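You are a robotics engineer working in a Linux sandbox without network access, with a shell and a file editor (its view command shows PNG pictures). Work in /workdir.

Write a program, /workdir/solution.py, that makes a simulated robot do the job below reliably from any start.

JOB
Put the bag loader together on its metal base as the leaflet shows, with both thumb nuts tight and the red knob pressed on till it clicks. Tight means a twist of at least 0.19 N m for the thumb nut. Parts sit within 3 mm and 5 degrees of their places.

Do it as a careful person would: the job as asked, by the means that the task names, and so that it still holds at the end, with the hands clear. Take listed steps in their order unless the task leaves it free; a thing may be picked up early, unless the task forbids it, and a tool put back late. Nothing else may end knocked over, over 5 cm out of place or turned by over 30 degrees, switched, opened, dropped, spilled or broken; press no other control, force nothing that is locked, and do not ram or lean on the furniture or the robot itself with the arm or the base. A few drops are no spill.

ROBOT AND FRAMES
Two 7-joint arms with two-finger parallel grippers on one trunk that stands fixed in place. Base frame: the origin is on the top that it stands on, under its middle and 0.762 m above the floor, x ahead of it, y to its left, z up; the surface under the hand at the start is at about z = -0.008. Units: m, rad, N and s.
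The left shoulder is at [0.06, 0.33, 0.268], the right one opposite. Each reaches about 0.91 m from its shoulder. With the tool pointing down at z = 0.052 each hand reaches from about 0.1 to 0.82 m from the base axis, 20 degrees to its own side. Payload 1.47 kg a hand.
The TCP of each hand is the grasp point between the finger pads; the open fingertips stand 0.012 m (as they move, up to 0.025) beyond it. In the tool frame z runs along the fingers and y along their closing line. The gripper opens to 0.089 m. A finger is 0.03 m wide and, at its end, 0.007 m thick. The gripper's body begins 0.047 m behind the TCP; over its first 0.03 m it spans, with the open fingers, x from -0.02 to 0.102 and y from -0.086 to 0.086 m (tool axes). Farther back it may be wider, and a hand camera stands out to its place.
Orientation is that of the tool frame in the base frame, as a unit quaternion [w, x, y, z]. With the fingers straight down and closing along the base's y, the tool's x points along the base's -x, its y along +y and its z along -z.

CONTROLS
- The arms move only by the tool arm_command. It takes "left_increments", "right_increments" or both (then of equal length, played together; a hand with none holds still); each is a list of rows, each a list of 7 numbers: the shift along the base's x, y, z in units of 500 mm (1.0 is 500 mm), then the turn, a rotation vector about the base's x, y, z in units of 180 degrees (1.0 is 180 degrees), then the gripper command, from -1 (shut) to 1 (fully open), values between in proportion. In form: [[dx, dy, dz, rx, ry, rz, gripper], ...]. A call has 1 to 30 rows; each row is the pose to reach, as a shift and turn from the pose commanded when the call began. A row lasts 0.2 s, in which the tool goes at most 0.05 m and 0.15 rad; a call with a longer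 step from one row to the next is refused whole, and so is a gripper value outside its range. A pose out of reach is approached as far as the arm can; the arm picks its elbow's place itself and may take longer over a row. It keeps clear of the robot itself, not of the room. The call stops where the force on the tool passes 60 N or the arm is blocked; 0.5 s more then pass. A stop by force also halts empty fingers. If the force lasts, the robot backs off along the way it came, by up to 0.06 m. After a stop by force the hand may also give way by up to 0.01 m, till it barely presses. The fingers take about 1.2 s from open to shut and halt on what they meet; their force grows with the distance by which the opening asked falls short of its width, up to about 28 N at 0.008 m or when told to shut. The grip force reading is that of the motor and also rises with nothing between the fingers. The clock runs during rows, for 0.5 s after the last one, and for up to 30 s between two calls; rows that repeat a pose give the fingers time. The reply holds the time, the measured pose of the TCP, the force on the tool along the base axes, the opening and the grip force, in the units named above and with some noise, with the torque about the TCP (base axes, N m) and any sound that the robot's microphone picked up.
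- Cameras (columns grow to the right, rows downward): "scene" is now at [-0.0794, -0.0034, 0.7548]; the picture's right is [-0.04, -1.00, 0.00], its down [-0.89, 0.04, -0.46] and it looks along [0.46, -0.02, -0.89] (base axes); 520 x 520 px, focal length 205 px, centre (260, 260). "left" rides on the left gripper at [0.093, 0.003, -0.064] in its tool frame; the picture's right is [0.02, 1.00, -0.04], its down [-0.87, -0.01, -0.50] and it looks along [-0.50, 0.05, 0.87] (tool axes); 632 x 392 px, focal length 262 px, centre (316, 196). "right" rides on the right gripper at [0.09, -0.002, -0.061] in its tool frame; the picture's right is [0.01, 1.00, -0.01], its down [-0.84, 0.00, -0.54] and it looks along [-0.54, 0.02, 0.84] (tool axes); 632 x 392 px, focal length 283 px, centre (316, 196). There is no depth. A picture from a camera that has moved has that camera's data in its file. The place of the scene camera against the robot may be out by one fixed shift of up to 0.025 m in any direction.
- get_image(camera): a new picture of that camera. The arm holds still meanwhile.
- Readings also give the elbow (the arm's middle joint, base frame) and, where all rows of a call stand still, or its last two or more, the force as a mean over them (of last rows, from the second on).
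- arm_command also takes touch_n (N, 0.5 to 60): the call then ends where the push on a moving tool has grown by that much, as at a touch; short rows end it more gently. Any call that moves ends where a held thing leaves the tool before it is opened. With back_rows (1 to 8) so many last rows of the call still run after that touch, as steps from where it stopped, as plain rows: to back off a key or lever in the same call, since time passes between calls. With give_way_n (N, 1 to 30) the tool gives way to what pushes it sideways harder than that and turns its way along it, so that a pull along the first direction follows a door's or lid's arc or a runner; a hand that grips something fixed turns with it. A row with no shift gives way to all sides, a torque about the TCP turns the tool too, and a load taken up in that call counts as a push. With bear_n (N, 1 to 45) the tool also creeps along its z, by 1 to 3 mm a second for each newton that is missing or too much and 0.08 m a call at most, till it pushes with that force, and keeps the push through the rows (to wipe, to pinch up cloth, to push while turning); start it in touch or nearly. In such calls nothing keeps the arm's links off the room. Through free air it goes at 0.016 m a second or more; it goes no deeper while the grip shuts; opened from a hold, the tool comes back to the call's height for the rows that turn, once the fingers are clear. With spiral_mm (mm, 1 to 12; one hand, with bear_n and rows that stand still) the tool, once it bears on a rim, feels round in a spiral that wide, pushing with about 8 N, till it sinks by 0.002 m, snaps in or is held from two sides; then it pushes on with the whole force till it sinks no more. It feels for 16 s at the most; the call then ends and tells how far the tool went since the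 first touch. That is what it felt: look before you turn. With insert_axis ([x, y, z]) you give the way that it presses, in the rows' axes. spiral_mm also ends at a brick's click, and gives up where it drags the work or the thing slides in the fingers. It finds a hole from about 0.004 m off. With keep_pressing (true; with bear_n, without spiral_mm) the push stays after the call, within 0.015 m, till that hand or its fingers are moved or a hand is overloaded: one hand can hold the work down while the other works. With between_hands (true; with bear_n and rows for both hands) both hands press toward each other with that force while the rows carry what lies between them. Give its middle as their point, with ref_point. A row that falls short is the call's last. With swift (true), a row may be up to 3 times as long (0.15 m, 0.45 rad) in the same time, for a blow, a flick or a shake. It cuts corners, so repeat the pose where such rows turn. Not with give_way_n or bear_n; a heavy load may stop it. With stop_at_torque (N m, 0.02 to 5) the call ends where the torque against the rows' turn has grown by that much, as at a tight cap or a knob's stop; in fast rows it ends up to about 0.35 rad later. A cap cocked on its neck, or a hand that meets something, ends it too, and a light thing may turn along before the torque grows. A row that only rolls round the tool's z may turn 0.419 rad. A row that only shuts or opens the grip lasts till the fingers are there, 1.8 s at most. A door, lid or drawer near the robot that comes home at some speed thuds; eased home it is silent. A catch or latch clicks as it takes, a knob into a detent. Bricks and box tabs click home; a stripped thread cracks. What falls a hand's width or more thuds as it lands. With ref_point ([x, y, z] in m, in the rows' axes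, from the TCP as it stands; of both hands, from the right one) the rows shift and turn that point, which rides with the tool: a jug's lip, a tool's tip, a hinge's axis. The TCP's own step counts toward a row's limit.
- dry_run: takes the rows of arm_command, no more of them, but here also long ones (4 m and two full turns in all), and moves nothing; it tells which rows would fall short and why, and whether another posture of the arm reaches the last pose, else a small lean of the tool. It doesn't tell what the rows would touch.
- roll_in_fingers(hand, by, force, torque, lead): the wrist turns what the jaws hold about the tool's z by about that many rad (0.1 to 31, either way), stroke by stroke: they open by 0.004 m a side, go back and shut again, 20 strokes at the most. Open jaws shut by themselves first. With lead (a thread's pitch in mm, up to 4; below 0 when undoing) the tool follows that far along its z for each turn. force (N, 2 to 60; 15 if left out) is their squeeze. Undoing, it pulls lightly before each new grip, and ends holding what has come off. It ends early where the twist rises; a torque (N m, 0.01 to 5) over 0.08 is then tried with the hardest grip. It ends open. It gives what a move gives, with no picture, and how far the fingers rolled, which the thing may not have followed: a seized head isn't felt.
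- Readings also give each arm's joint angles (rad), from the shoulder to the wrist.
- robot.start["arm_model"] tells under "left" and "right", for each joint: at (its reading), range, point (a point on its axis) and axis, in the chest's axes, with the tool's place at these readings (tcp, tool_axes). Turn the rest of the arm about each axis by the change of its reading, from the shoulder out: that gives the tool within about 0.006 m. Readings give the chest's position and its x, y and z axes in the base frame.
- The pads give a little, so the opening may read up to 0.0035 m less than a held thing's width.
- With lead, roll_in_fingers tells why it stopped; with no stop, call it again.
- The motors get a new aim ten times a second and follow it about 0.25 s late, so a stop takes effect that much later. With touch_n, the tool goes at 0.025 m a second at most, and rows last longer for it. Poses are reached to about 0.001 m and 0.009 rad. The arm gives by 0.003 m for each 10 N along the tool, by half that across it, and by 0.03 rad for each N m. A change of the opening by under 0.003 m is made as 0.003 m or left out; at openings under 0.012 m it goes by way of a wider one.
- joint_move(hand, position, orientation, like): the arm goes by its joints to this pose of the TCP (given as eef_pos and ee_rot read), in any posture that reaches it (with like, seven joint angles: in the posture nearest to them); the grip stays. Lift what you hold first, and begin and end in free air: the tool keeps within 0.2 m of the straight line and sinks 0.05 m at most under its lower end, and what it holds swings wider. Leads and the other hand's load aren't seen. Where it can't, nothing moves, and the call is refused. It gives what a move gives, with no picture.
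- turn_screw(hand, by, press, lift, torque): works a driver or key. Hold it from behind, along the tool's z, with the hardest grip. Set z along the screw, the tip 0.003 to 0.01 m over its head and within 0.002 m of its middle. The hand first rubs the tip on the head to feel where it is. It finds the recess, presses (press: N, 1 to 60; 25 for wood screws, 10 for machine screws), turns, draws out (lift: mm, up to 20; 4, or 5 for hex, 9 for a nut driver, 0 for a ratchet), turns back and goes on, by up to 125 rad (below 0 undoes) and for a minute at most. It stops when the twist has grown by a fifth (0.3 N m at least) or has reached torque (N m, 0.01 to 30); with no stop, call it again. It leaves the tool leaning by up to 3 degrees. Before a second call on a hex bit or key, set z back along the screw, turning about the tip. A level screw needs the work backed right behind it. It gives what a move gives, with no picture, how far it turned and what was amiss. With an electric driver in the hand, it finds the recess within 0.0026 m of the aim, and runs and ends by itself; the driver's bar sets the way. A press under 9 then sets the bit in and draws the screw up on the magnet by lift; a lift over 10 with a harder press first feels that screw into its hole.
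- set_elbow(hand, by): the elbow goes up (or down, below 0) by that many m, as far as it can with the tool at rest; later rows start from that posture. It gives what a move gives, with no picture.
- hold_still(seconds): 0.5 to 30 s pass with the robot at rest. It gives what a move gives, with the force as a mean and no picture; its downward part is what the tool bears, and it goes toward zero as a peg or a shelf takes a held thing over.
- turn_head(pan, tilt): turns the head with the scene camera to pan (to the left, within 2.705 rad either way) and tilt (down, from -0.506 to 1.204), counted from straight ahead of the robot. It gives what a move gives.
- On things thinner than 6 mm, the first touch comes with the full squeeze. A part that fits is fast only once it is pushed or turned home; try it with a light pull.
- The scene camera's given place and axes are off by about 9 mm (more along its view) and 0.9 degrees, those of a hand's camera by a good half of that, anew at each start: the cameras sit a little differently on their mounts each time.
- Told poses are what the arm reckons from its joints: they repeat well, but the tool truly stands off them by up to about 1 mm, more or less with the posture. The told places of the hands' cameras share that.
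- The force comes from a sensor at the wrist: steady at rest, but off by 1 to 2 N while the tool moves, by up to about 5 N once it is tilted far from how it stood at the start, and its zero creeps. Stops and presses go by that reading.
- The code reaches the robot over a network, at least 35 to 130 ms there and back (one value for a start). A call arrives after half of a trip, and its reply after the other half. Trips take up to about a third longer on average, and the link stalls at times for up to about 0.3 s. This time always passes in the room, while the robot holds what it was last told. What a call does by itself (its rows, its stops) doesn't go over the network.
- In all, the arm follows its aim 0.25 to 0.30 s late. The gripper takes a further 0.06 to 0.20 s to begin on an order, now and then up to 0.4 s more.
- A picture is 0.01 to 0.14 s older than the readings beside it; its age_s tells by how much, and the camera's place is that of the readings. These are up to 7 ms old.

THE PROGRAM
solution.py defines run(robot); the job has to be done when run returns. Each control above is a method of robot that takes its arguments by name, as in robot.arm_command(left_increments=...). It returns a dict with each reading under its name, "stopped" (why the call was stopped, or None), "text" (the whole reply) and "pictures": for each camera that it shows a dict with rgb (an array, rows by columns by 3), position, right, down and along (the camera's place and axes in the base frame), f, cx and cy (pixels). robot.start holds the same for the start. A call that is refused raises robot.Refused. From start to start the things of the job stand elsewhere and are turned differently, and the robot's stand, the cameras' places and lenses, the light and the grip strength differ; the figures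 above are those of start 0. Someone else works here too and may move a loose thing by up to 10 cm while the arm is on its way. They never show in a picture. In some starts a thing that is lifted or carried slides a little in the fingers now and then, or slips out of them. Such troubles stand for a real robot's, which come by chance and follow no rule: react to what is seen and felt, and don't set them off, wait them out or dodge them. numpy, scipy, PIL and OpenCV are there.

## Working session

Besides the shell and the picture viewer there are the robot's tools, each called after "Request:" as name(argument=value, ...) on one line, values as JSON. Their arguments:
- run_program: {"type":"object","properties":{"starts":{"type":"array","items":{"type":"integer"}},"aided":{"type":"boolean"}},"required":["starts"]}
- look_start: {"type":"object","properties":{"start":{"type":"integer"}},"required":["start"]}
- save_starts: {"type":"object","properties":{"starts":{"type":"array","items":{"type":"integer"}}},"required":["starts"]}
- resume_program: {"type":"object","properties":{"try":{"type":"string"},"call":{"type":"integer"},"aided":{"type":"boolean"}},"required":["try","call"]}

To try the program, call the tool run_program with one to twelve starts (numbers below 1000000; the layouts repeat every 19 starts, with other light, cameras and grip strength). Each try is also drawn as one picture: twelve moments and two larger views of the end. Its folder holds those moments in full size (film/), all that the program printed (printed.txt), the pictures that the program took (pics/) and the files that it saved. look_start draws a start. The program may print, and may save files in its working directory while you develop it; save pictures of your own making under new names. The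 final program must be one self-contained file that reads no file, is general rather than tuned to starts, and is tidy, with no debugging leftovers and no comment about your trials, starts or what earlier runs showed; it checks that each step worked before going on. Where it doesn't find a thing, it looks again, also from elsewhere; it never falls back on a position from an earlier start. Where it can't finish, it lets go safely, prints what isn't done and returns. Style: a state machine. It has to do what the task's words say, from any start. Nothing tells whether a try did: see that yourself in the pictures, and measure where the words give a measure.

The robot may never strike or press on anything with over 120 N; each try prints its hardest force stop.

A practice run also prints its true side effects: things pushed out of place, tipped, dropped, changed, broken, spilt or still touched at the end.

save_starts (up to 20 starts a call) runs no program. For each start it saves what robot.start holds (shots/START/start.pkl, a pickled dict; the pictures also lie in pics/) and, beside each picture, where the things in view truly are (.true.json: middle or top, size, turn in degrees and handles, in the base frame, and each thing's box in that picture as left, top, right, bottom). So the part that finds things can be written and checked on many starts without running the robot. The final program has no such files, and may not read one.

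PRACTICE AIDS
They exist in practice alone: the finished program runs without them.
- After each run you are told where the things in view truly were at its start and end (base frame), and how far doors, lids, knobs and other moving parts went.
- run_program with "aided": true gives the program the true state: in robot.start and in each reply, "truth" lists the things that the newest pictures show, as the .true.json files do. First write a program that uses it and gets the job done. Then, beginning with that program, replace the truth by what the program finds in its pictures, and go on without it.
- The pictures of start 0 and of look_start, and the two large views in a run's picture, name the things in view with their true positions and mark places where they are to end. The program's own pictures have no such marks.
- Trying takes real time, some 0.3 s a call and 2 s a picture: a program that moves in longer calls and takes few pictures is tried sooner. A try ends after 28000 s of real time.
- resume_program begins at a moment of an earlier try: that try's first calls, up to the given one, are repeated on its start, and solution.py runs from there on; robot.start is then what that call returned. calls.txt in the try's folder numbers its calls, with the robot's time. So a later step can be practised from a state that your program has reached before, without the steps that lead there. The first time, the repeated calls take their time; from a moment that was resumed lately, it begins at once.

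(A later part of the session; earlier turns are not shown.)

View /workdir/view/a.jpg

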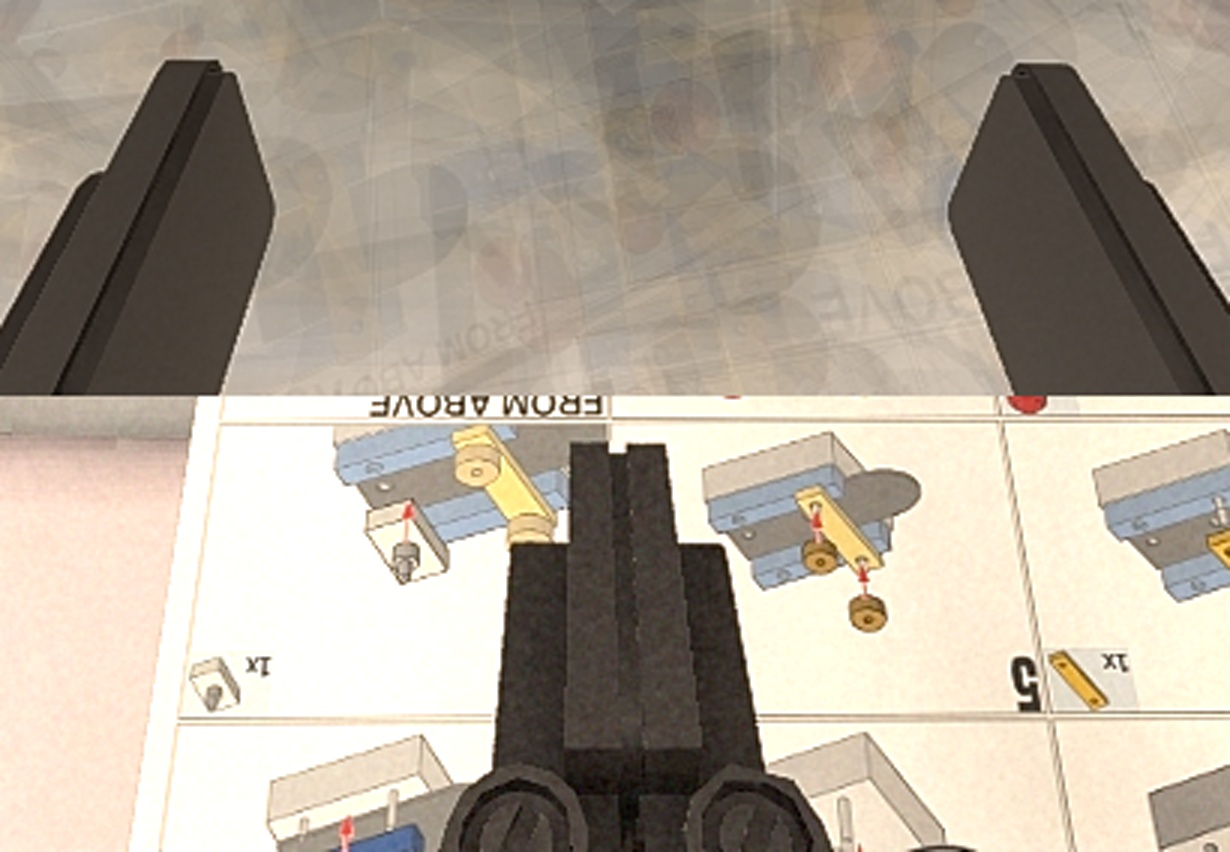

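```bash
cd /workdir && mkdir -p src && cat > src/a_geom.py <<'E'
import itertools

import cv2
import numpy as np
from scipy.spatial import ConvexHull
from scipy.spatial.transform import Rotation

MM = 0.001
DEG = np.pi / 180
UP = np.array([0.0, 0.0, 1.0])


# ---------------------------------------------------------------- frames

def frame(rot=None, pos=(0, 0, 0)):
    """The 4 x 4 pose with this rotation matrix and position."""
    pose = np.eye(4)
    if rot is not None:
        pose[:3, :3] = rot
    pose[:3, 3] = pos
    return pose


def shift(x=0.0, y=0.0, z=0.0):
    return frame(pos=(x, y, z))


def turn(x=0.0, y=0.0, z=0.0):
    return frame(cv2.Rodrigues(np.array([x, y, z], float))[0])


def nudge(six):
    """The pose made of a shift and a rotation vector."""
    pose = turn(*six[3:6])
    pose[:3, 3] = six[:3]
    return pose


def nudged(pose, six):
    """The pose shifted along, and turned about, the outer frame's axes at its own origin."""
    return frame(turn(*six[3:6])[:3, :3] @ pose[:3, :3], pose[:3, 3] + six[:3])


def apply(pose, points):
    return np.asarray(points) @ pose[:3, :3].T + pose[:3, 3]


def inverse(pose):
    return np.linalg.inv(pose)


def rotvec(pose):
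    return Rotation.from_matrix(pose[:3, :3]).as_rotvec()


def yaw_of(pose):
    return np.arctan2(pose[1, 0], pose[0, 0])


def tilt_of(pose):
    return np.arccos(np.clip(pose[2, 2], -1, 1))


def wrap(angle):
    return (angle + np.pi) % (2 * np.pi) - np.pi


def norm(vectors):
    return np.linalg.norm(vectors, axis=-1)


def unit(vectors):
    return vectors / np.maximum(norm(vectors), 1e-12)[..., None]


# ---------------------------------------------------------------- shapes

def box(xs, ys, zs):
    return np.array(list(itertools.product(xs, ys, zs)), float)


def ring(radius, z, x=0.0, y=0.0, sides=24):
    angles = np.arange(sides) * 2 * np.pi / sides
    return np.c_[x + radius * np.cos(angles), y + radius * np.sin(angles), np.full(sides, z)]


def lathe(profile, x=0.0, y=0.0, sides=24):
    return np.vstack([ring(radius, z, x, y, sides) for radius, z in profile])


class Shape:
    """A rigid body made of convex pieces, with sample points along its edges.

    pieces are clouds of corners; lines are further edges (start, end, normal of their face).
    """

    def __init__(self, pieces, lines=(), spacing=2 * MM):
        self.pieces = [np.asarray(piece) for piece in pieces]
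        self.planes = []
        edges = [(a, b, normal, normal, True) for a, b, normal in lines]
        for corners in self.pieces:
            hull = ConvexHull(corners)
            self.planes.append(np.unique(hull.equations.round(6), axis=0))
            for i, neighbours in enumerate(hull.neighbors):
                for k, j in enumerate(neighbours):
                    first, second = hull.equations[i, :3], hull.equations[j, :3]
                    if j > i and first @ second < 0.9999:
                        a, b = corners[np.delete(hull.simplices[i], k)]
                        edges.append((a, b, first, second, first @ second < 0.8))
        samples = []
        for a, b, first, second, sharp in edges:
            count = max(1, round(norm(b - a) / spacing))
            samples += [(a + (b - a) * (k + 0.5) / count, unit(b - a), first, second, sharp)
                        for k in range(count)]
        self.points, self.tangents, self.first, self.second, self.sharp = map(np.array, zip(*samples))

    def hides(self, eye, points):
        """Which of the points (own frame) are hidden from the eye by this body."""
        hidden = np.zeros(len(points), bool)
        rays = eye - points
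        for planes in self.planes:
            outside = points @ planes[:, :3].T + planes[:, 3] + 0.05 * MM
            rate = rays @ planes[:, :3].T
            cut = -outside / np.where(abs(rate) < 1e-12, 1e-12, rate)
            enter = np.where(rate < 0, cut, 0).max(axis=1).clip(0)
            leave = np.where(rate >= 0, cut, 1).min(axis=1).clip(None, 1)
            hidden |= enter < leave
        return hidden

    def distance(self, points):
        """A lower bound on each point's distance from the body; below zero inside it."""
        return np.min([(points @ p[:, :3].T + p[:, 3]).max(axis=1) for p in self.planes], axis=0)
E
cat > dev/fit0.py <<'E'
exec(open('/workdir/src/a_geom.py').read())
import pickle
np.set_printoptions(precision=2,suppress=True,linewidth=170)
class V:
    def __init__(s,p):
        s.rgb=p['rgb']; s.f=p['f']; s.c=np.array([p['cx'],p['cy']])-0.5
        s.told=frame(Rotation.from_matrix(np.array([p['right'],p['down'],p['along']]).T).as_matrix(),p['position'])
        s.img=cv2.GaussianBlur(s.rgb.astype(np.float32),(0,0),0.6)
        s.blocked=np.zeros(s.rgb.shape[:2],bool)
    def px(s,q): return q[...,:2]/q[...,2:]*s.f+s.c
def search(v,shape,M,reach):
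    eye=inverse(M)[:3,3]; look=unit(eye-shape.points)
    a=(look*shape.first).sum(1); b=(look*shape.second).sum(1)
    sil=(a>0)!=(b>0)
    idx=np.flatnonzero(sil|(shape.sharp&(np.minimum(a,b)>0.12)))
    idx=idx[~shape.hides(eye,shape.points[idx])]
    q=apply(M,shape.points[idx]); uv=v.px(q); H,W=v.blocked.shape
    ok=(q[:,2]>0.02)&(uv[:,0]>3)&(uv[:,0]<W-4)&(uv[:,1]>3)&(uv[:,1]<H-4)
    idx,uv=idx[ok],uv[ok]
    ok=~v.blocked[uv[:,1].round().astype(int),uv[:,0].round().astype(int)]
    idx,uv=idx[ok],uv[ok]
    if len(idx)<3: return None
    t=unit(v.px(apply(M,shape.points[idx]+shape.tangents[idx]*1e-4))-uv); n=np.c_[-t[:,1],t[:,0]]
    st=np.arange(-reach-1.5,reach+1.6,0.5)
    prof=0
    for k in(-1,0,1):
        g=(uv[:,None]+n[:,None]*st[None,:,None]+k*t[:,None]).astype(np.float32)
        prof=prof+cv2.remap(v.img,g[...,0],g[...,1],cv2.INTER_CUBIC,borderMode=cv2.BORDER_REPLICATE)/3
    G=norm(prof[:,2:]-prof[:,:-2]); st=st[2:-2]
    l,m,r=G[:,:-2],G[:,1:-1],G[:,2:]
    sc=np.where((m>l)&(m>=r),m/(m+8),0)*np.exp(-0.5*(st/(0.7*reach))**2)
    k=sc.argmax(1); i=np.arange(len(k)); l,m,r=l[i,k],m[i,k],r[i,k]
    off=st[k]+0.5*np.clip(0.5*(r-l)/np.maximum(2*m-l-r,1e-6),-1,1)
    w=np.where(sc[i,k]>0,m**2/(m**2+25),0)
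    return shape.points[idx],uv+n*off[:,None],n,w
def solve(tracks,sig,x=None,reaches=(10,7,5,3,2,2,1.5,1.5)):
    sig=np.array(sig,float); x=np.zeros(len(sig)) if x is None else np.array(x,float)
    for reach in reaches:
        J=[];r=[];w=[]
        for v,sh,fn in tracks:
            M=fn(x); e=search(v,sh,M,reach)
            if e is None: continue
            P,uv,n,ww=e; r0=((v.px(apply(M,P))-uv)*n).sum(1); j=np.zeros((len(P),len(x)))
            for k in range(len(x)):
                d=x.copy(); d[k]+=1e-6; M2=fn(d)
                if (M2!=M).any(): j[:,k]=(((v.px(apply(M2,P))-uv)*n).sum(1)-r0)/1e-6
            J.append(j);r.append(r0);w.append(ww)
        J=np.vstack(J);r=np.concatenate(r);w=np.concatenate(w); dx=np.zeros(len(x)); c=max(0.3,reach*0.2)
        for it in range(5):
            W=w/(1+((r+J@dx)/(c*(2 if it==0 else 1)))**2)/(2*c)**2
            dx=np.linalg.solve(J.T@(J*W[:,None])+np.diag(1/sig**2),-J.T@(W*r)-x/sig**2)
        x=x+dx
    e=r+J@dx
    return x,(float(np.mean((abs(e)<0.6)*w).round(2)),float(np.median(abs(e)).round(2)),len(e))
def draw(v,items,sc=3,pad=15):
    im=cv2.resize((255*(v.rgb/255.)**0.7).astype(np.uint8),None,fx=sc,fy=sc,interpolation=cv2.INTER_CUBIC)[...,::-1].copy(); al=[]
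    for sh,M in items:
        e=search(v,sh,M,1.5)
        if e is None: continue
        uv=(v.px(apply(M,e[0]))+0.5)*sc-0.5; al.append(uv)
        for p in uv: cv2.circle(im,tuple((p*16).round().astype(int)),14,(0,255,0),-1,cv2.LINE_AA,4)
    al=np.vstack(al); lo=(al.min(0)-pad*sc).clip(0).astype(int); hi=(al.max(0)+pad*sc).astype(int)
    return im[lo[1]:hi[1],lo[0]:hi[0]][::-1,::-1]
def sheet(ims,cols,out='/workdir/view/a.jpg'):
    H=max(i.shape[0] for i in ims);W=max(i.shape[1] for i in ims)
    ims=[np.pad(i,((0,H-i.shape[0]),(0,W-i.shape[1]),(0,0))) for i in ims]
    while len(ims)%cols: ims.append(ims[0]*0)
    cv2.imwrite(out,np.vstack([np.hstack(ims[i:i+cols]) for i in range(0,len(ims),cols)]),[1,93])
def load(st):
    S=pickle.load(open(f'/workdir/runs/004_start{st}/shots.pkl','rb')); s0=pickle.load(open(f'/workdir/shots/{st}/start.pkl','rb'))
    import json
    T=json.load(open(f'/workdir/shots/{st}/pics/000_scene.true.json'))['things']
    out=[]
    for s in S:
        h=s['cam']
        if h=='scene': continue
        v=V(s['pictures'][h]); v.h=h; v.tag=s['tag']
        q=s0[h+'_ee_rot']; tool=frame(Rotation.from_quat([*q[1:],q[0]]).as_matrix(),s0[h+'_eef_pos'])
        v.mount=inverse(tool)@V(s0['pictures'][h]).told
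        out.append(v)
    for h in('left','right'):
        vs=[v for v in out if v.h==h]
        mx=np.max([v.rgb.mean(2) for v in vs[7:]],0)
        m=cv2.dilate((mx<65).astype(np.uint8),np.ones((7,7)))>0; m[:230]=0
        for v in vs: v.blocked=m
    return out,T
E
cat > dev/t2.py <<'E'
exec(open('/workdir/dev/fit0.py').read())
res={}
for st in (0,9,12):
    vs,T=load(st); B=[t for t in T if t['name']=='loader base'][0]; bd=[t for t in T if 'board' in t['name']][0]
    s=bd['size'][0]/0.56; sz=B['size'][2]/0.068
    sh=Shape([box([-60,60],[-50,50],[-30,0])*MM*[s,s,sz]])
    P0=shift(*B['centre'][:2],B['foot_top_z'][0]+0.03*sz)@turn(z=B['yaw']*DEG)
    for h in('right','left'):
        cv=[v for v in vs if v.h==h and v.tag=='cal']; n=len(cv)
        pose=lambda x:nudged(P0,np.r_[x[6:9],0,0,x[9]])
        tr=[(v,sh,(lambda x,v=v,i=i:inverse(v.told@nudge(x[:6])@nudge(x[13+6*i:19+6*i]))@pose(x)@np.diag([*(1+x[10:13]),1]))) for i,v in enumerate(cv)]
        sig=[.01]*6+[.01]*4+[.03,.03,.1]
        x,q=solve(tr,sig+[1e-6]*6*n,reaches=(25,20,14,8,5,3))
        x,q=solve(tr,sig+([.0004]*3+[.0012]*3)*n,x,reaches=(3,2,2,1.5,1.5))
        print(st,h,'s %.4f sz %.3f'%(s,sz),x[:10]*1000,'size/s',(1+x[10:13])*[120,100,30],q,x[13:].reshape(-1,6).std(0)*1000)
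        res[st,h]=dict(x=x,pose=pose(x),s=s,sz=sz)
pickle.dump(res,open('dev/cal.pkl','wb'))
E
time python3 dev/t2.py
```

```text
0 right s 0.9250 sz 0.941 [-2.23 -4.22  4.4   5.42 -1.83 -3.99  0.21 -0.51 -0.36 -6.8 ] size/s [119.22  99.49  29.36] (0.9100000262260437, 0.12, 3173) [0.15 0.11 0.29 0.36 0.26 0.29]
0 left s 0.9250 sz 0.941 [-5.96  0.49  9.87  3.86 -6.92  2.6  -0.98 -0.6   1.1  -9.35] size/s [118.64  99.09   2.39] (0.9300000071525574, 0.13, 3027) [0.22 0.16 0.19 0.46 0.34 0.51]
9 right s 1.0018 sz 1.074 [-3.37 -5.75  0.63  4.16  1.19 -4.21 -0.01 -0.61 -1.8  -3.84] size/s [118.44  98.69  31.11] (0.800000011920929, 0.2, 3511) [0.17 0.17 0.55 0.48 0.38 0.42]
9 left s 1.0018 sz 1.074 [ 1.48 -1.8  -0.08 -2.49  0.06 -5.79 -0.58  0.79  0.41 -2.98] size/s [118.73  98.77   0.7 ] (0.8500000238418579, 0.16, 3432) [0.14 0.26 0.32 0.4  0.24 0.54]
12 right s 0.8929 sz 0.838 [ -2.02 -10.32   7.59   2.56   3.32  -8.62   0.3    0.11  -1.6    7.33] size/s [118.7   99.    30.98] (0.8899999856948853, 0.16, 3348) [0.11 0.16 0.33 0.45 0.33 0.42]
12 left s 0.8929 sz 0.838 [ -0.31  -0.4  -12.44  -1.28   0.92   1.26  -0.12   0.16  -0.81   6.57] size/s [118.12  98.47   1.37] (0.9399999976158142, 0.12, 3071) [0.08 0.13 0.25 0.3  0.21 0.53]
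real	0m8.460s
user	0m14.392s
sys	0m0.597s
```

```bash
cd /workdir && sed -i 's/\[.03,.03,.1\]/[.03,.03,.0001]/' dev/t2.py && python3 dev/t2.py | cut -c1-150 && cat > dev/t3.py <<'E'
exec(open('/workdir/dev/fit0.py').read())
res=pickle.load(open('dev/cal.pkl','rb'))
def ortho(v,M,xr,yr,ppm=7,grid=10):
    X,Y=np.meshgrid(np.arange(xr[0],xr[1],1/ppm),np.arange(yr[1],yr[0],-1/ppm))
    uv=v.px(apply(M,np.stack([X,Y,0*X],-1)*MM)).astype(np.float32)
    im=cv2.remap((255*(v.rgb/255.)**0.75).astype(np.uint8),uv[...,0],uv[...,1],cv2.INTER_CUBIC)[...,::-1].copy()
    for gx in range(-200,200,grid):
        for gy in range(-200,200,grid):
            cv2.circle(im,(int((gx-xr[0])*ppm),int((yr[1]-gy)*ppm)),2 if gx==0 or gy==0 else 1,(0,255,0),-1)
    return im
if __name__=='__main__':
    st=0;h='right'
    vs,T=load(st); r=res[st,h]; x=r['x']; cv=[v for v in vs if v.h==h and v.tag=='cal']
    Ms=[inverse(v.told@nudge(x[:6])@nudge(x[13+6*i:19+6*i]))@r['pose']@np.diag([r['s'],r['s'],r['sz'],1]) for i,v in enumerate(cv)]
    ims=[ortho(cv[i],Ms[i],(-65,65),(-55,55)) for i in (5,11)]
    ims+=[ortho(cv[i],Ms[i]@shift(y=yy*MM)@turn(x=np.pi/2),(-65,65),(-40,50)) for i,yy in ((5,39),(13,-39))]
    sheet(ims,2)
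E
python3 dev/t3.py
```

```text
0 right s 0.9250 sz 0.941 [-2.14 -4.07  4.03  5.76 -2.23 -4.34  0.19 -0.55 -0.25 -6.58] size/s [119.34  99.61  30.  ] (0.9100000262260437, 0.13, 3205)
0 left s 0.9250 sz 0.941 [-5.74  1.52 10.01  9.15 -7.25 -1.19 -1.02 -0.63  0.53 -6.12] size/s [119.14  99.45  30.  ] (0.9100000262260437, 0.12, 3333) 
9 right s 1.0018 sz 1.074 [-3.32 -5.9   0.93  3.66  0.84 -3.71  0.01 -0.59 -1.84 -4.29] size/s [118.31  98.58  30.  ] (0.800000011920929, 0.2, 3511) [
9 left s 1.0018 sz 1.074 [ 1.   -1.9  -0.3  -3.47  2.55 -5.81 -0.5   0.89  0.26 -2.92] size/s [119.09  99.2   30.  ] (0.7900000214576721, 0.18, 3764) 
12 right s 0.8929 sz 0.838 [ -1.97 -10.26   8.26   3.85   2.84  -7.46   0.28   0.15  -1.89   5.9 ] size/s [118.49  98.82  30.  ] (0.8899999856948853, 
12 left s 0.8929 sz 0.838 [ -0.19   0.39 -12.3    1.52   0.51   0.46   0.     0.08  -0.82   7.55] size/s [118.28  98.63  30.  ] (0.8799999952316284, 0
```

View /workdir/view/a.jpg

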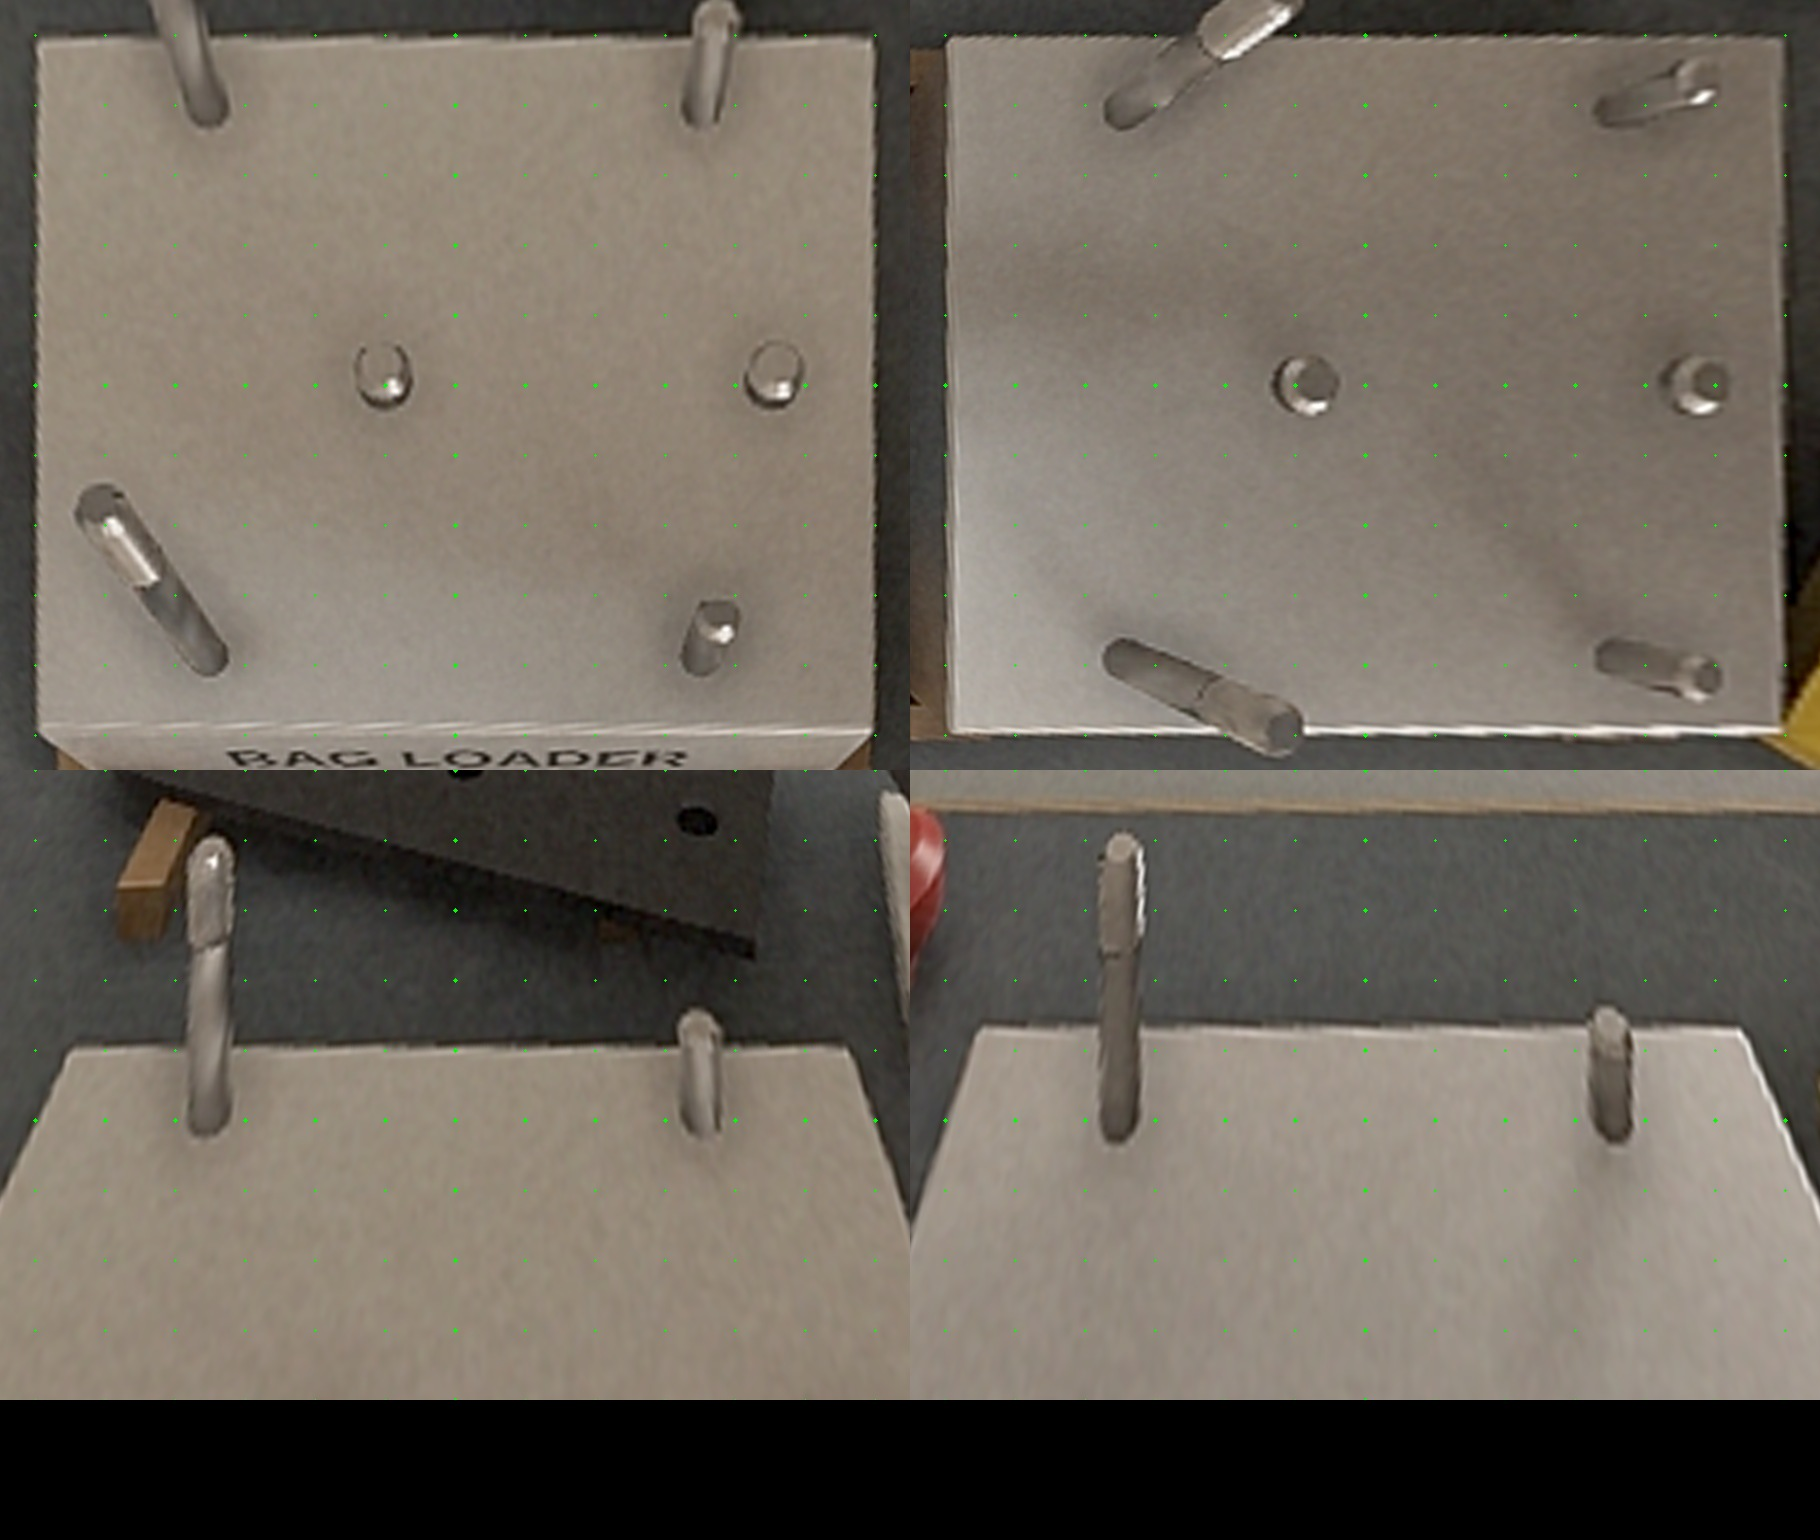

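```bash
cd /workdir && cat > dev/t4.py <<'E'
__name__='x'
exec(open('/workdir/dev/t3.py').read())
st=0
vs,T=load(st); s=res[st,'right']['s']; sz=res[st,'right']['sz']; K=np.array([s,s,sz])*MM; D=np.diag([s,s,sz,1])
ang=np.linspace(90,270,17)*DEG
pl=np.vstack([np.c_[-57+28*np.cos(ang),28*np.sin(ang)],[[85,-28],[85,28]]])
shapes={'nose plate':[np.vstack([np.c_[pl,np.full(len(pl),z)] for z in(0,4)])],'guide rail':[box([-58,58],[-9,9],[0,18])],'bridge bar':[box([-12,12],[-52,52],[0,8])],
'pusher block':[box([-15,15],[-28,28],[0,14])],'thumb nut':[lathe([(14,0),(14,16)],sides=12)],'pusher knob':[lathe([(13,16),(13,22),(10,26)])]}
out={}
for n,p in shapes.items():
    sh=Shape([q*K for q in p]); t=[t for t in T if t['name']==n][0 if 'rail' in n else -1]
    P0=shift(*t['centre'][:2],t['foot_top_z'][0])@turn(z=t['yaw']*DEG)
    cv=[v for v in vs if v.tag==n][:2]; c=res[st,cv[0].h]['x'][:6]
    tr=[(v,sh,(lambda x,v=v,i=i:inverse(v.told@nudge(c))@nudged(P0,np.r_[x[:3]+x[4+3*i:7+3*i],0,0,x[3]]))) for i,v in enumerate(cv)]
    x,q=solve(tr,[.001]*3+[.02]+[.0003]*6,reaches=(5,4,3,2,2,1.5)); print(n,x*1000,q)
    out[n]=[(v,fn(x)@D) for v,_,fn in tr]
def side(v,M):
    e=inverse(M)[:3,3]; return M@turn(z=np.arctan2(e[1],e[0])+np.pi/2)@turn(x=np.pi/2)
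v,M=out['nose plate'][0]; a=ortho(v,M@shift(z=.004),(-90,90),(-35,35),8)
v,M=out['guide rail'][0]; b=ortho(v,M@shift(z=.018),(-90,90),(-15,15),8)
v,M=out['bridge bar'][1]; c=ortho(v,M@shift(z=.008)@turn(z=np.pi/2),(-90,90),(-18,18),8)
d=np.hstack([ortho(v,side(v,M),(-22.5,22.5),(-20,50),8,5) for v,M in [out['pusher block'][1],out['thumb nut'][0],out['pusher knob'][0]]]+[ortho(out['thumb nut'][0][0],out['thumb nut'][0][1]@shift(z=.016),(-22.5,22.5),(-35,35),8,5)])
cv2.imwrite('view/a.jpg',np.vstack([a,b,c,d]))
E
python3 dev/t4.py
```

```text
nose plate [-0.13 -0.44 -0.8   5.24  0.03 -0.11  0.16 -0.04  0.07 -0.23] (0.5600000023841858, 0.18, 478)
guide rail [-0.15 -0.06  0.81  2.22 -0.02 -0.01  0.13  0.    0.   -0.06] (0.9300000071525574, 0.09, 334)
bridge bar [ 0.29  0.5   0.02 -0.33  0.01  0.09 -0.12  0.01 -0.04  0.12] (0.9700000286102295, 0.08, 311)
pusher block [-0.31 -0.22 -1.92  4.72  0.33  0.17 -0.13 -0.35 -0.19 -0.04] (0.7599999904632568, 0.18, 228)
thumb nut [ 0.01  0.2   0.32  1.77 -0.03 -0.04  0.04  0.03  0.06 -0.01] (0.5600000023841858, 0.18, 131)
pusher knob [ 0.08 -0.09 -0.01 -1.18 -0.06  0.09  0.    0.07 -0.1  -0.  ] (0.550000011920929, 0.38, 149)
```

View /workdir/view/a.jpg

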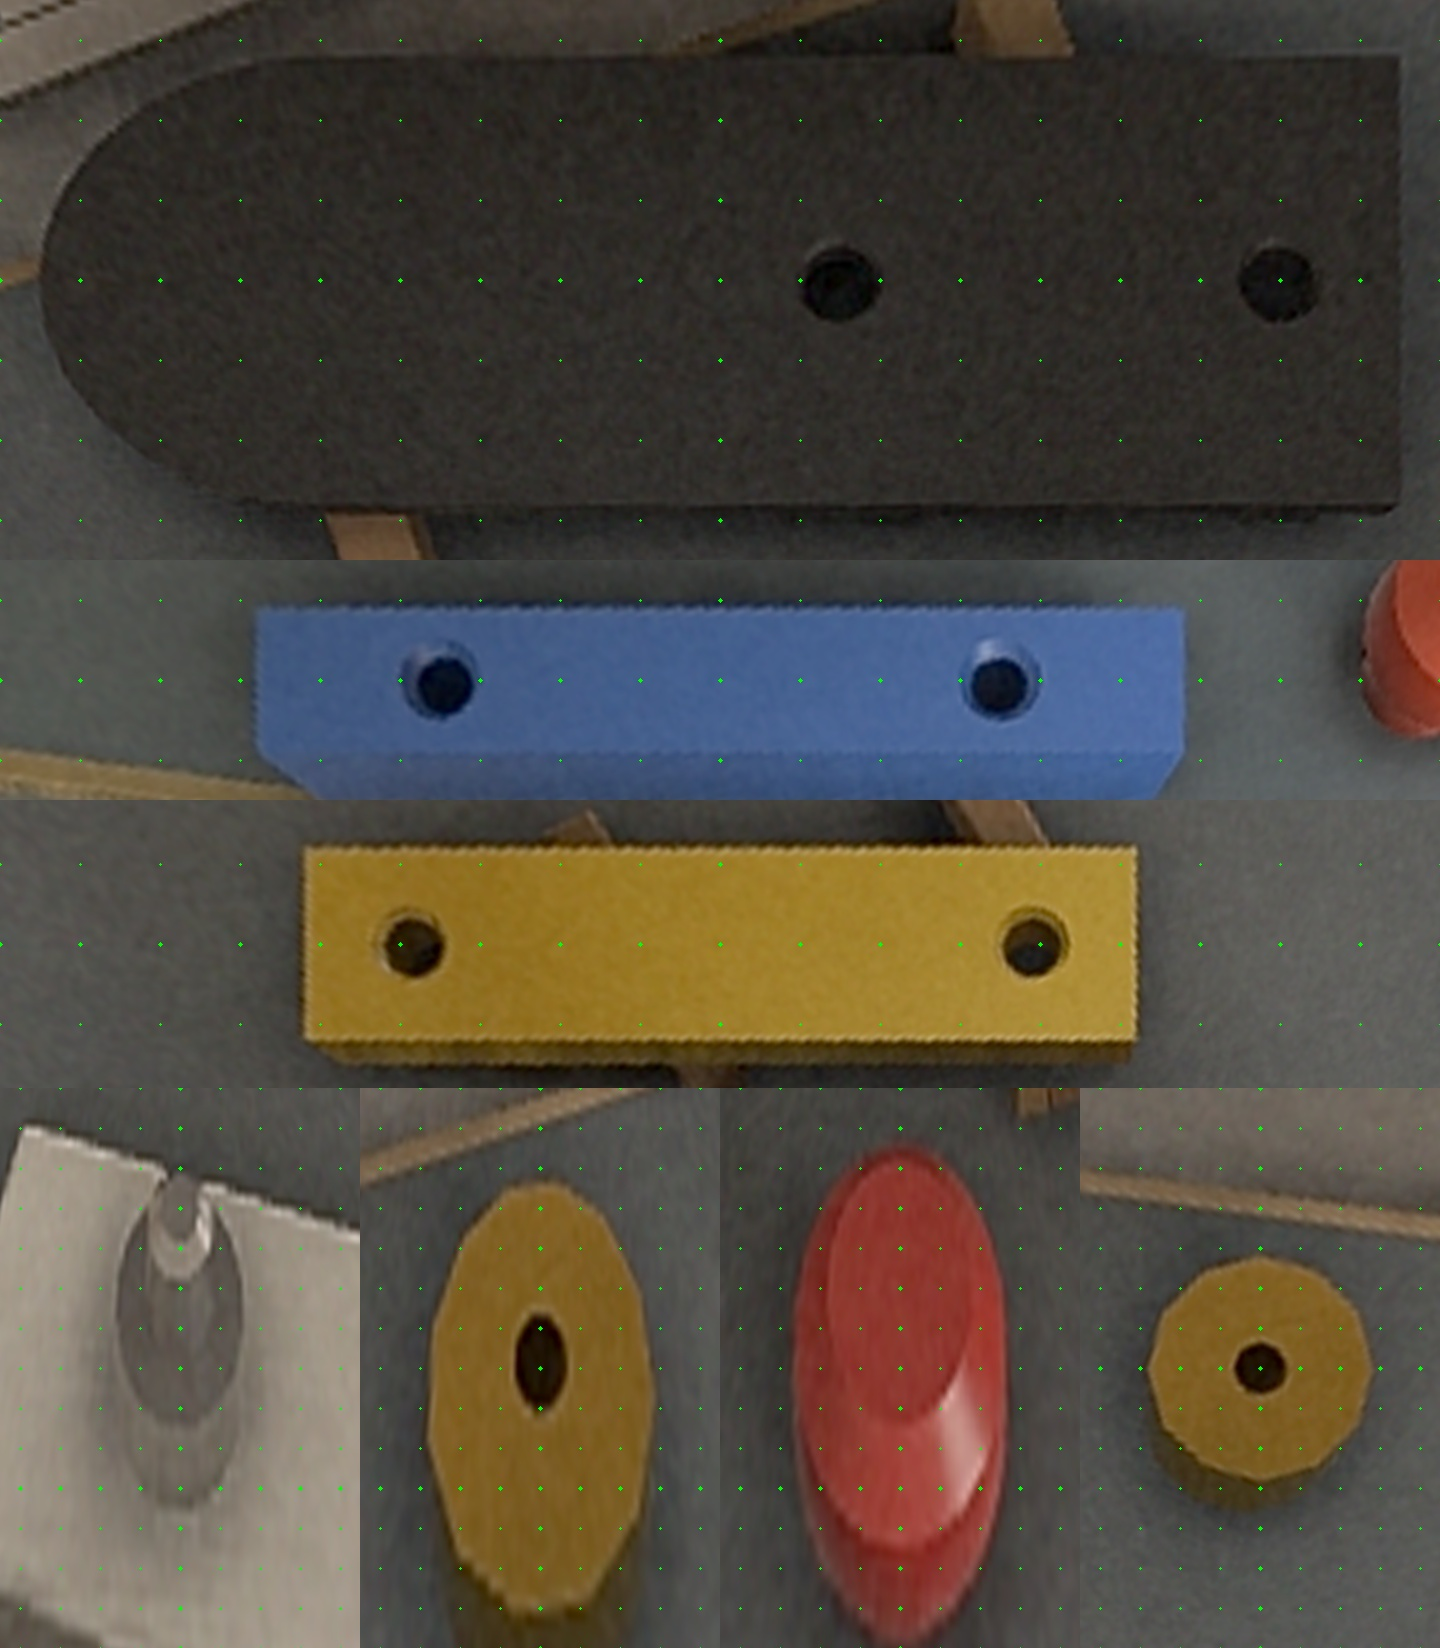

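```bash
cd /workdir && cat > dev/t5.py <<'E'
__name__='x'
exec(open('/workdir/dev/t3.py').read())
im=cv2.imread('runs/003_start0/pics/024_right.png')[::-1,::-1]
src=(np.float32([[1335.5,840],[1333.5,940],[1445,842],[1431,942]])-[885,549]+0.5)/1.4-0.5
dst=np.float32([[-35,-39],[-35,39],[35,-39],[35,39]])*7+[490,400]
Hh=cv2.getPerspectiveTransform(np.float32(src),np.float32(dst))
a=cv2.warpPerspective((255*(im/255.)**.7).astype(np.uint8),Hh,(980,800),flags=cv2.INTER_CUBIC)
for gx in range(-70,71,5):
    for gy in (-39,-28,-10,0,10,28,39): cv2.circle(a,(490+gx*7,400+gy*7),2 if gx%10==0 else 1,(0,255,0),-1)
ims=[]
def side(M):
    e=inverse(M)[:3,3]; return M@turn(z=np.arctan2(e[1],e[0])+np.pi/2)@turn(x=np.pi/2)
for n in ('pusher knob','pusher block'):
  c=[]
  for st in(0,9,12):
    vs,T=load(st); t=[t for t in T if t['name']==n][0]
    for h in('left','right'):
        r=res[st,h]; x=r['x']
        for i,v in enumerate([v for v in vs if v.h==h and v.tag=='cal']):
            M=inverse(v.told@nudge(x[:6])@nudge(x[13+6*i:19+6*i]))@shift(*t['centre'][:2],t['foot_top_z'][0])@np.diag([r['s'],r['s'],r['sz'],1])
            e=inverse(M)[:3,3]; uv=v.px(M[:3,3])
            if M[2,3]>0 and 30<uv[0]<600 and 30<uv[1]<360 and not v.blocked[int(uv[1])-20:int(uv[1])+25,int(uv[0])-20:int(uv[0])+20].any():
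                c.append((norm(e[:2])**2/norm(e)**2/M[2,3]*v.f,len(c),v,M))
  ims+=[ortho(v,side(M),(-20,20),(-10,47.1),7,5) for _,_,v,M in sorted(c)[-3:]]
b=np.vstack([np.hstack(ims[:3]),np.hstack(ims[3:])])
cv2.imwrite('view/a.jpg',np.hstack([a,b[:800]]))
E
python3 dev/t5.py
```

```text
(no output)
```

View /workdir/view/a.jpg

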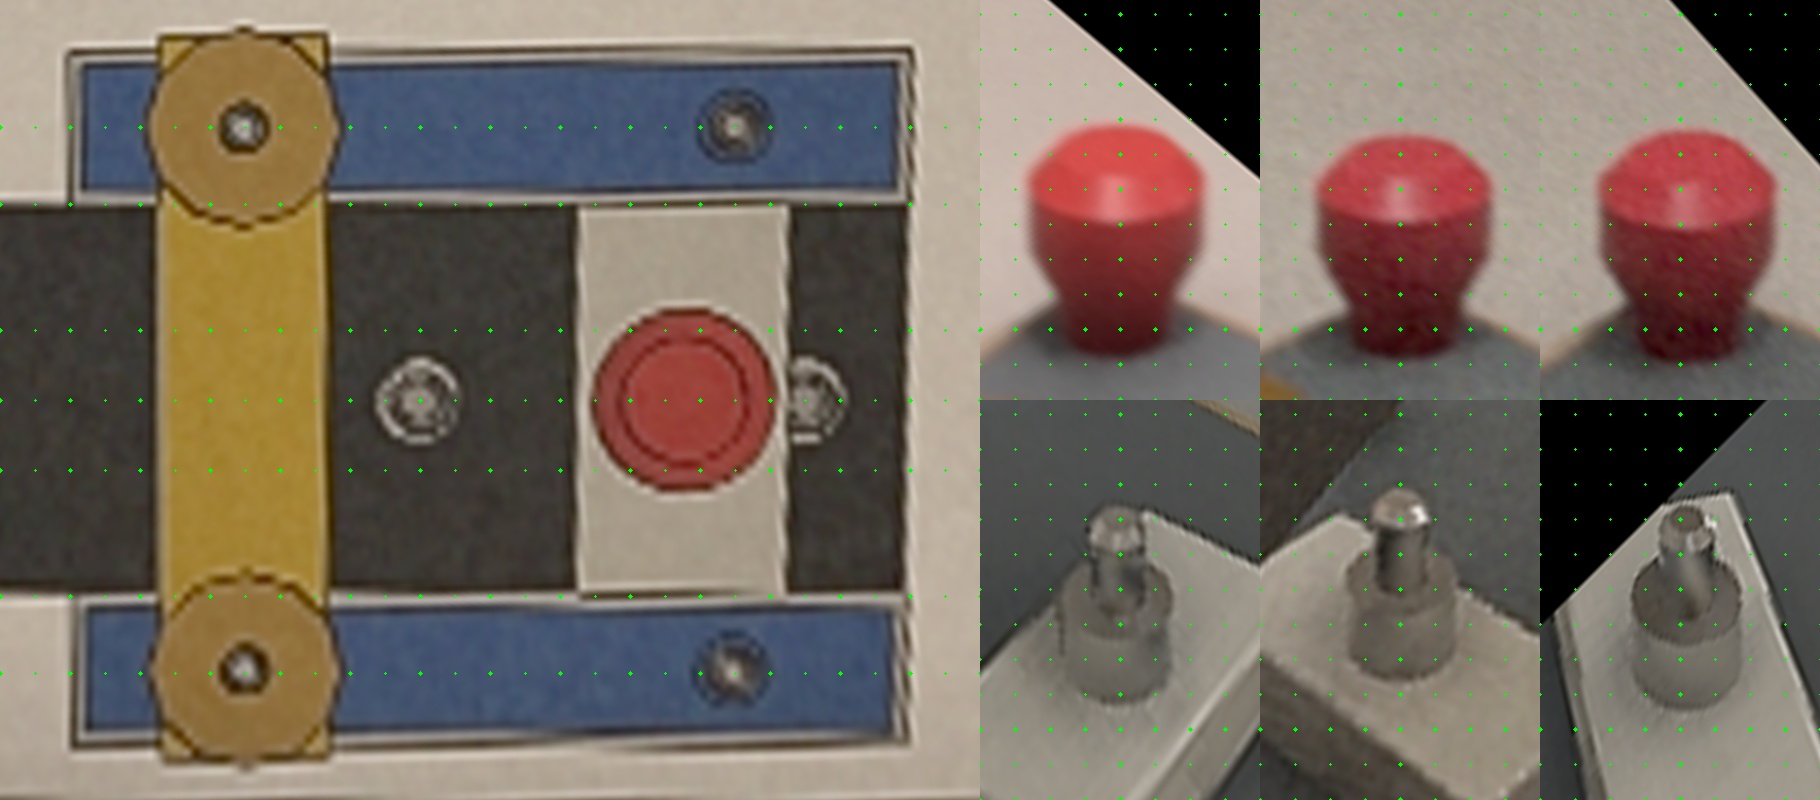

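```bash
cd /workdir && cat > dev/t6.py <<'E'
__name__='x'
exec(open('/workdir/dev/t3.py').read())
import json,collections
A=collections.defaultdict(list)
for s in range(19):
    T=json.load(open(f'shots/{s}/pics/000_scene.true.json'))['things']
    if not any(t['name']=='loader base' for t in T): continue
    B=[t for t in T if t['name']=='loader base'][0]
    for n in set(t['name'] for t in T): t=[t for t in T if t['name']==n][0]; A[n].append(t['size']+[t['foot_top_z'][0]-B['foot_top_z'][0]])
r=np.mean(A['guide rail'],0)
for n in A: print(n,np.mean(A[n],0)/[r[0]/116,r[0]/116,r[2]/18,r[2]/18])
for st in(0,9,12):
    vs,T=load(st)
    W=[]
    for h in('left','right'):
        r=res[st,h]; x=r['x']; K=np.array([r['s'],r['s'],r['sz']])*MM
        W+=[(v,inverse(v.told@nudge(x[:6])@nudge(x[13+6*i:19+6*i]))@r['pose']) for i,v in enumerate([v for v in vs if v.h==h and v.tag=='cal']) if i>3]
    for (px,py,hh) in [(-35,39,39),(-35,-39,39),(35,39,14),(35,-39,14)]:
        sh=Shape([lathe([(3,0),(3,hh-1.5),(2,hh)])*K])
        tr=[(v,sh,(lambda x,M=M:M@shift(*((np.array([px,py,0])+[x[0],x[1],0])*K))@np.diag([1+x[2],1+x[2],1+x[3],1]))) for v,M in W]
        x,q=solve(tr,[1,1,.1,.05],reaches=(2,1.5,1.5,1.5,1)); print(st,np.array([px+x[0],py+x[1],3*(1+x[2]),hh*(1+x[3])]),end=' | ')
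    print()
# fingers: back-project silhouettes on planes
ims=[]
for st in(0,9,12):
    vs,T=load(st)
    for h in('left','right'):
        cv=[v for v in vs if v.h==h]; v=cv[0]; v.rgb=np.mean([u.rgb for u in cv[7:]],0)
        M=inverse(v.mount@nudge(res[st,h]['x'][:6]))
        ims.append(np.vstack([ortho(v,M@shift(y=sg*.04445)@turn(x=np.pi/2),(-20,20),(-12,18),7,5) for sg in(1,-1)]+[ortho(v,M@shift(x=.016)@turn(z=sg*np.pi/2)@turn(x=np.pi/2),(30,70),(-12,18),7,5) for sg in(1,-1)]))
sheet(ims,6)
E
python3 dev/t6.py
```

```text
bridge bar [ 23.99 104.     8.18   7.83]
pusher block [30.05 55.9  32.9   0.  ]
nose plate [169.81  55.9    3.97  11.92]
bag loader kitting board [559.62 299.9   20.98  -9.12]
guide rail [116.    18.05  18.    -0.53]
thumb nut [28.07 28.07 15.9  -3.97]
bag loader leaflet [412.87 190.77 262.23  -9.12]
loader base [119.96  99.99  68.08   0.  ]
pusher knob [25.97 25.97 26.01  0.  ]
0 [-34.95  39.03   2.89  39.09] | 0 [-35.   -38.78   2.9   39.06] | 0 [34.88 39.09  2.89 14.17] | 0 [ 34.94 -38.82   2.9   14.09] | 
9 [-34.99  38.9    2.89  38.3 ] | 9 [-34.89 -38.93   2.75  38.3 ] | 9 [34.94 39.01  2.87 13.35] | 9 [ 35.07 -38.93   2.77  13.54] | 
12 [-34.82  38.88   2.84  38.51] | 12 [-34.93 -38.69   2.85  38.47] | 12 [34.79 38.95  2.83 14.07] | 12 [ 34.79 -38.72   2.88  14.07] | 
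```

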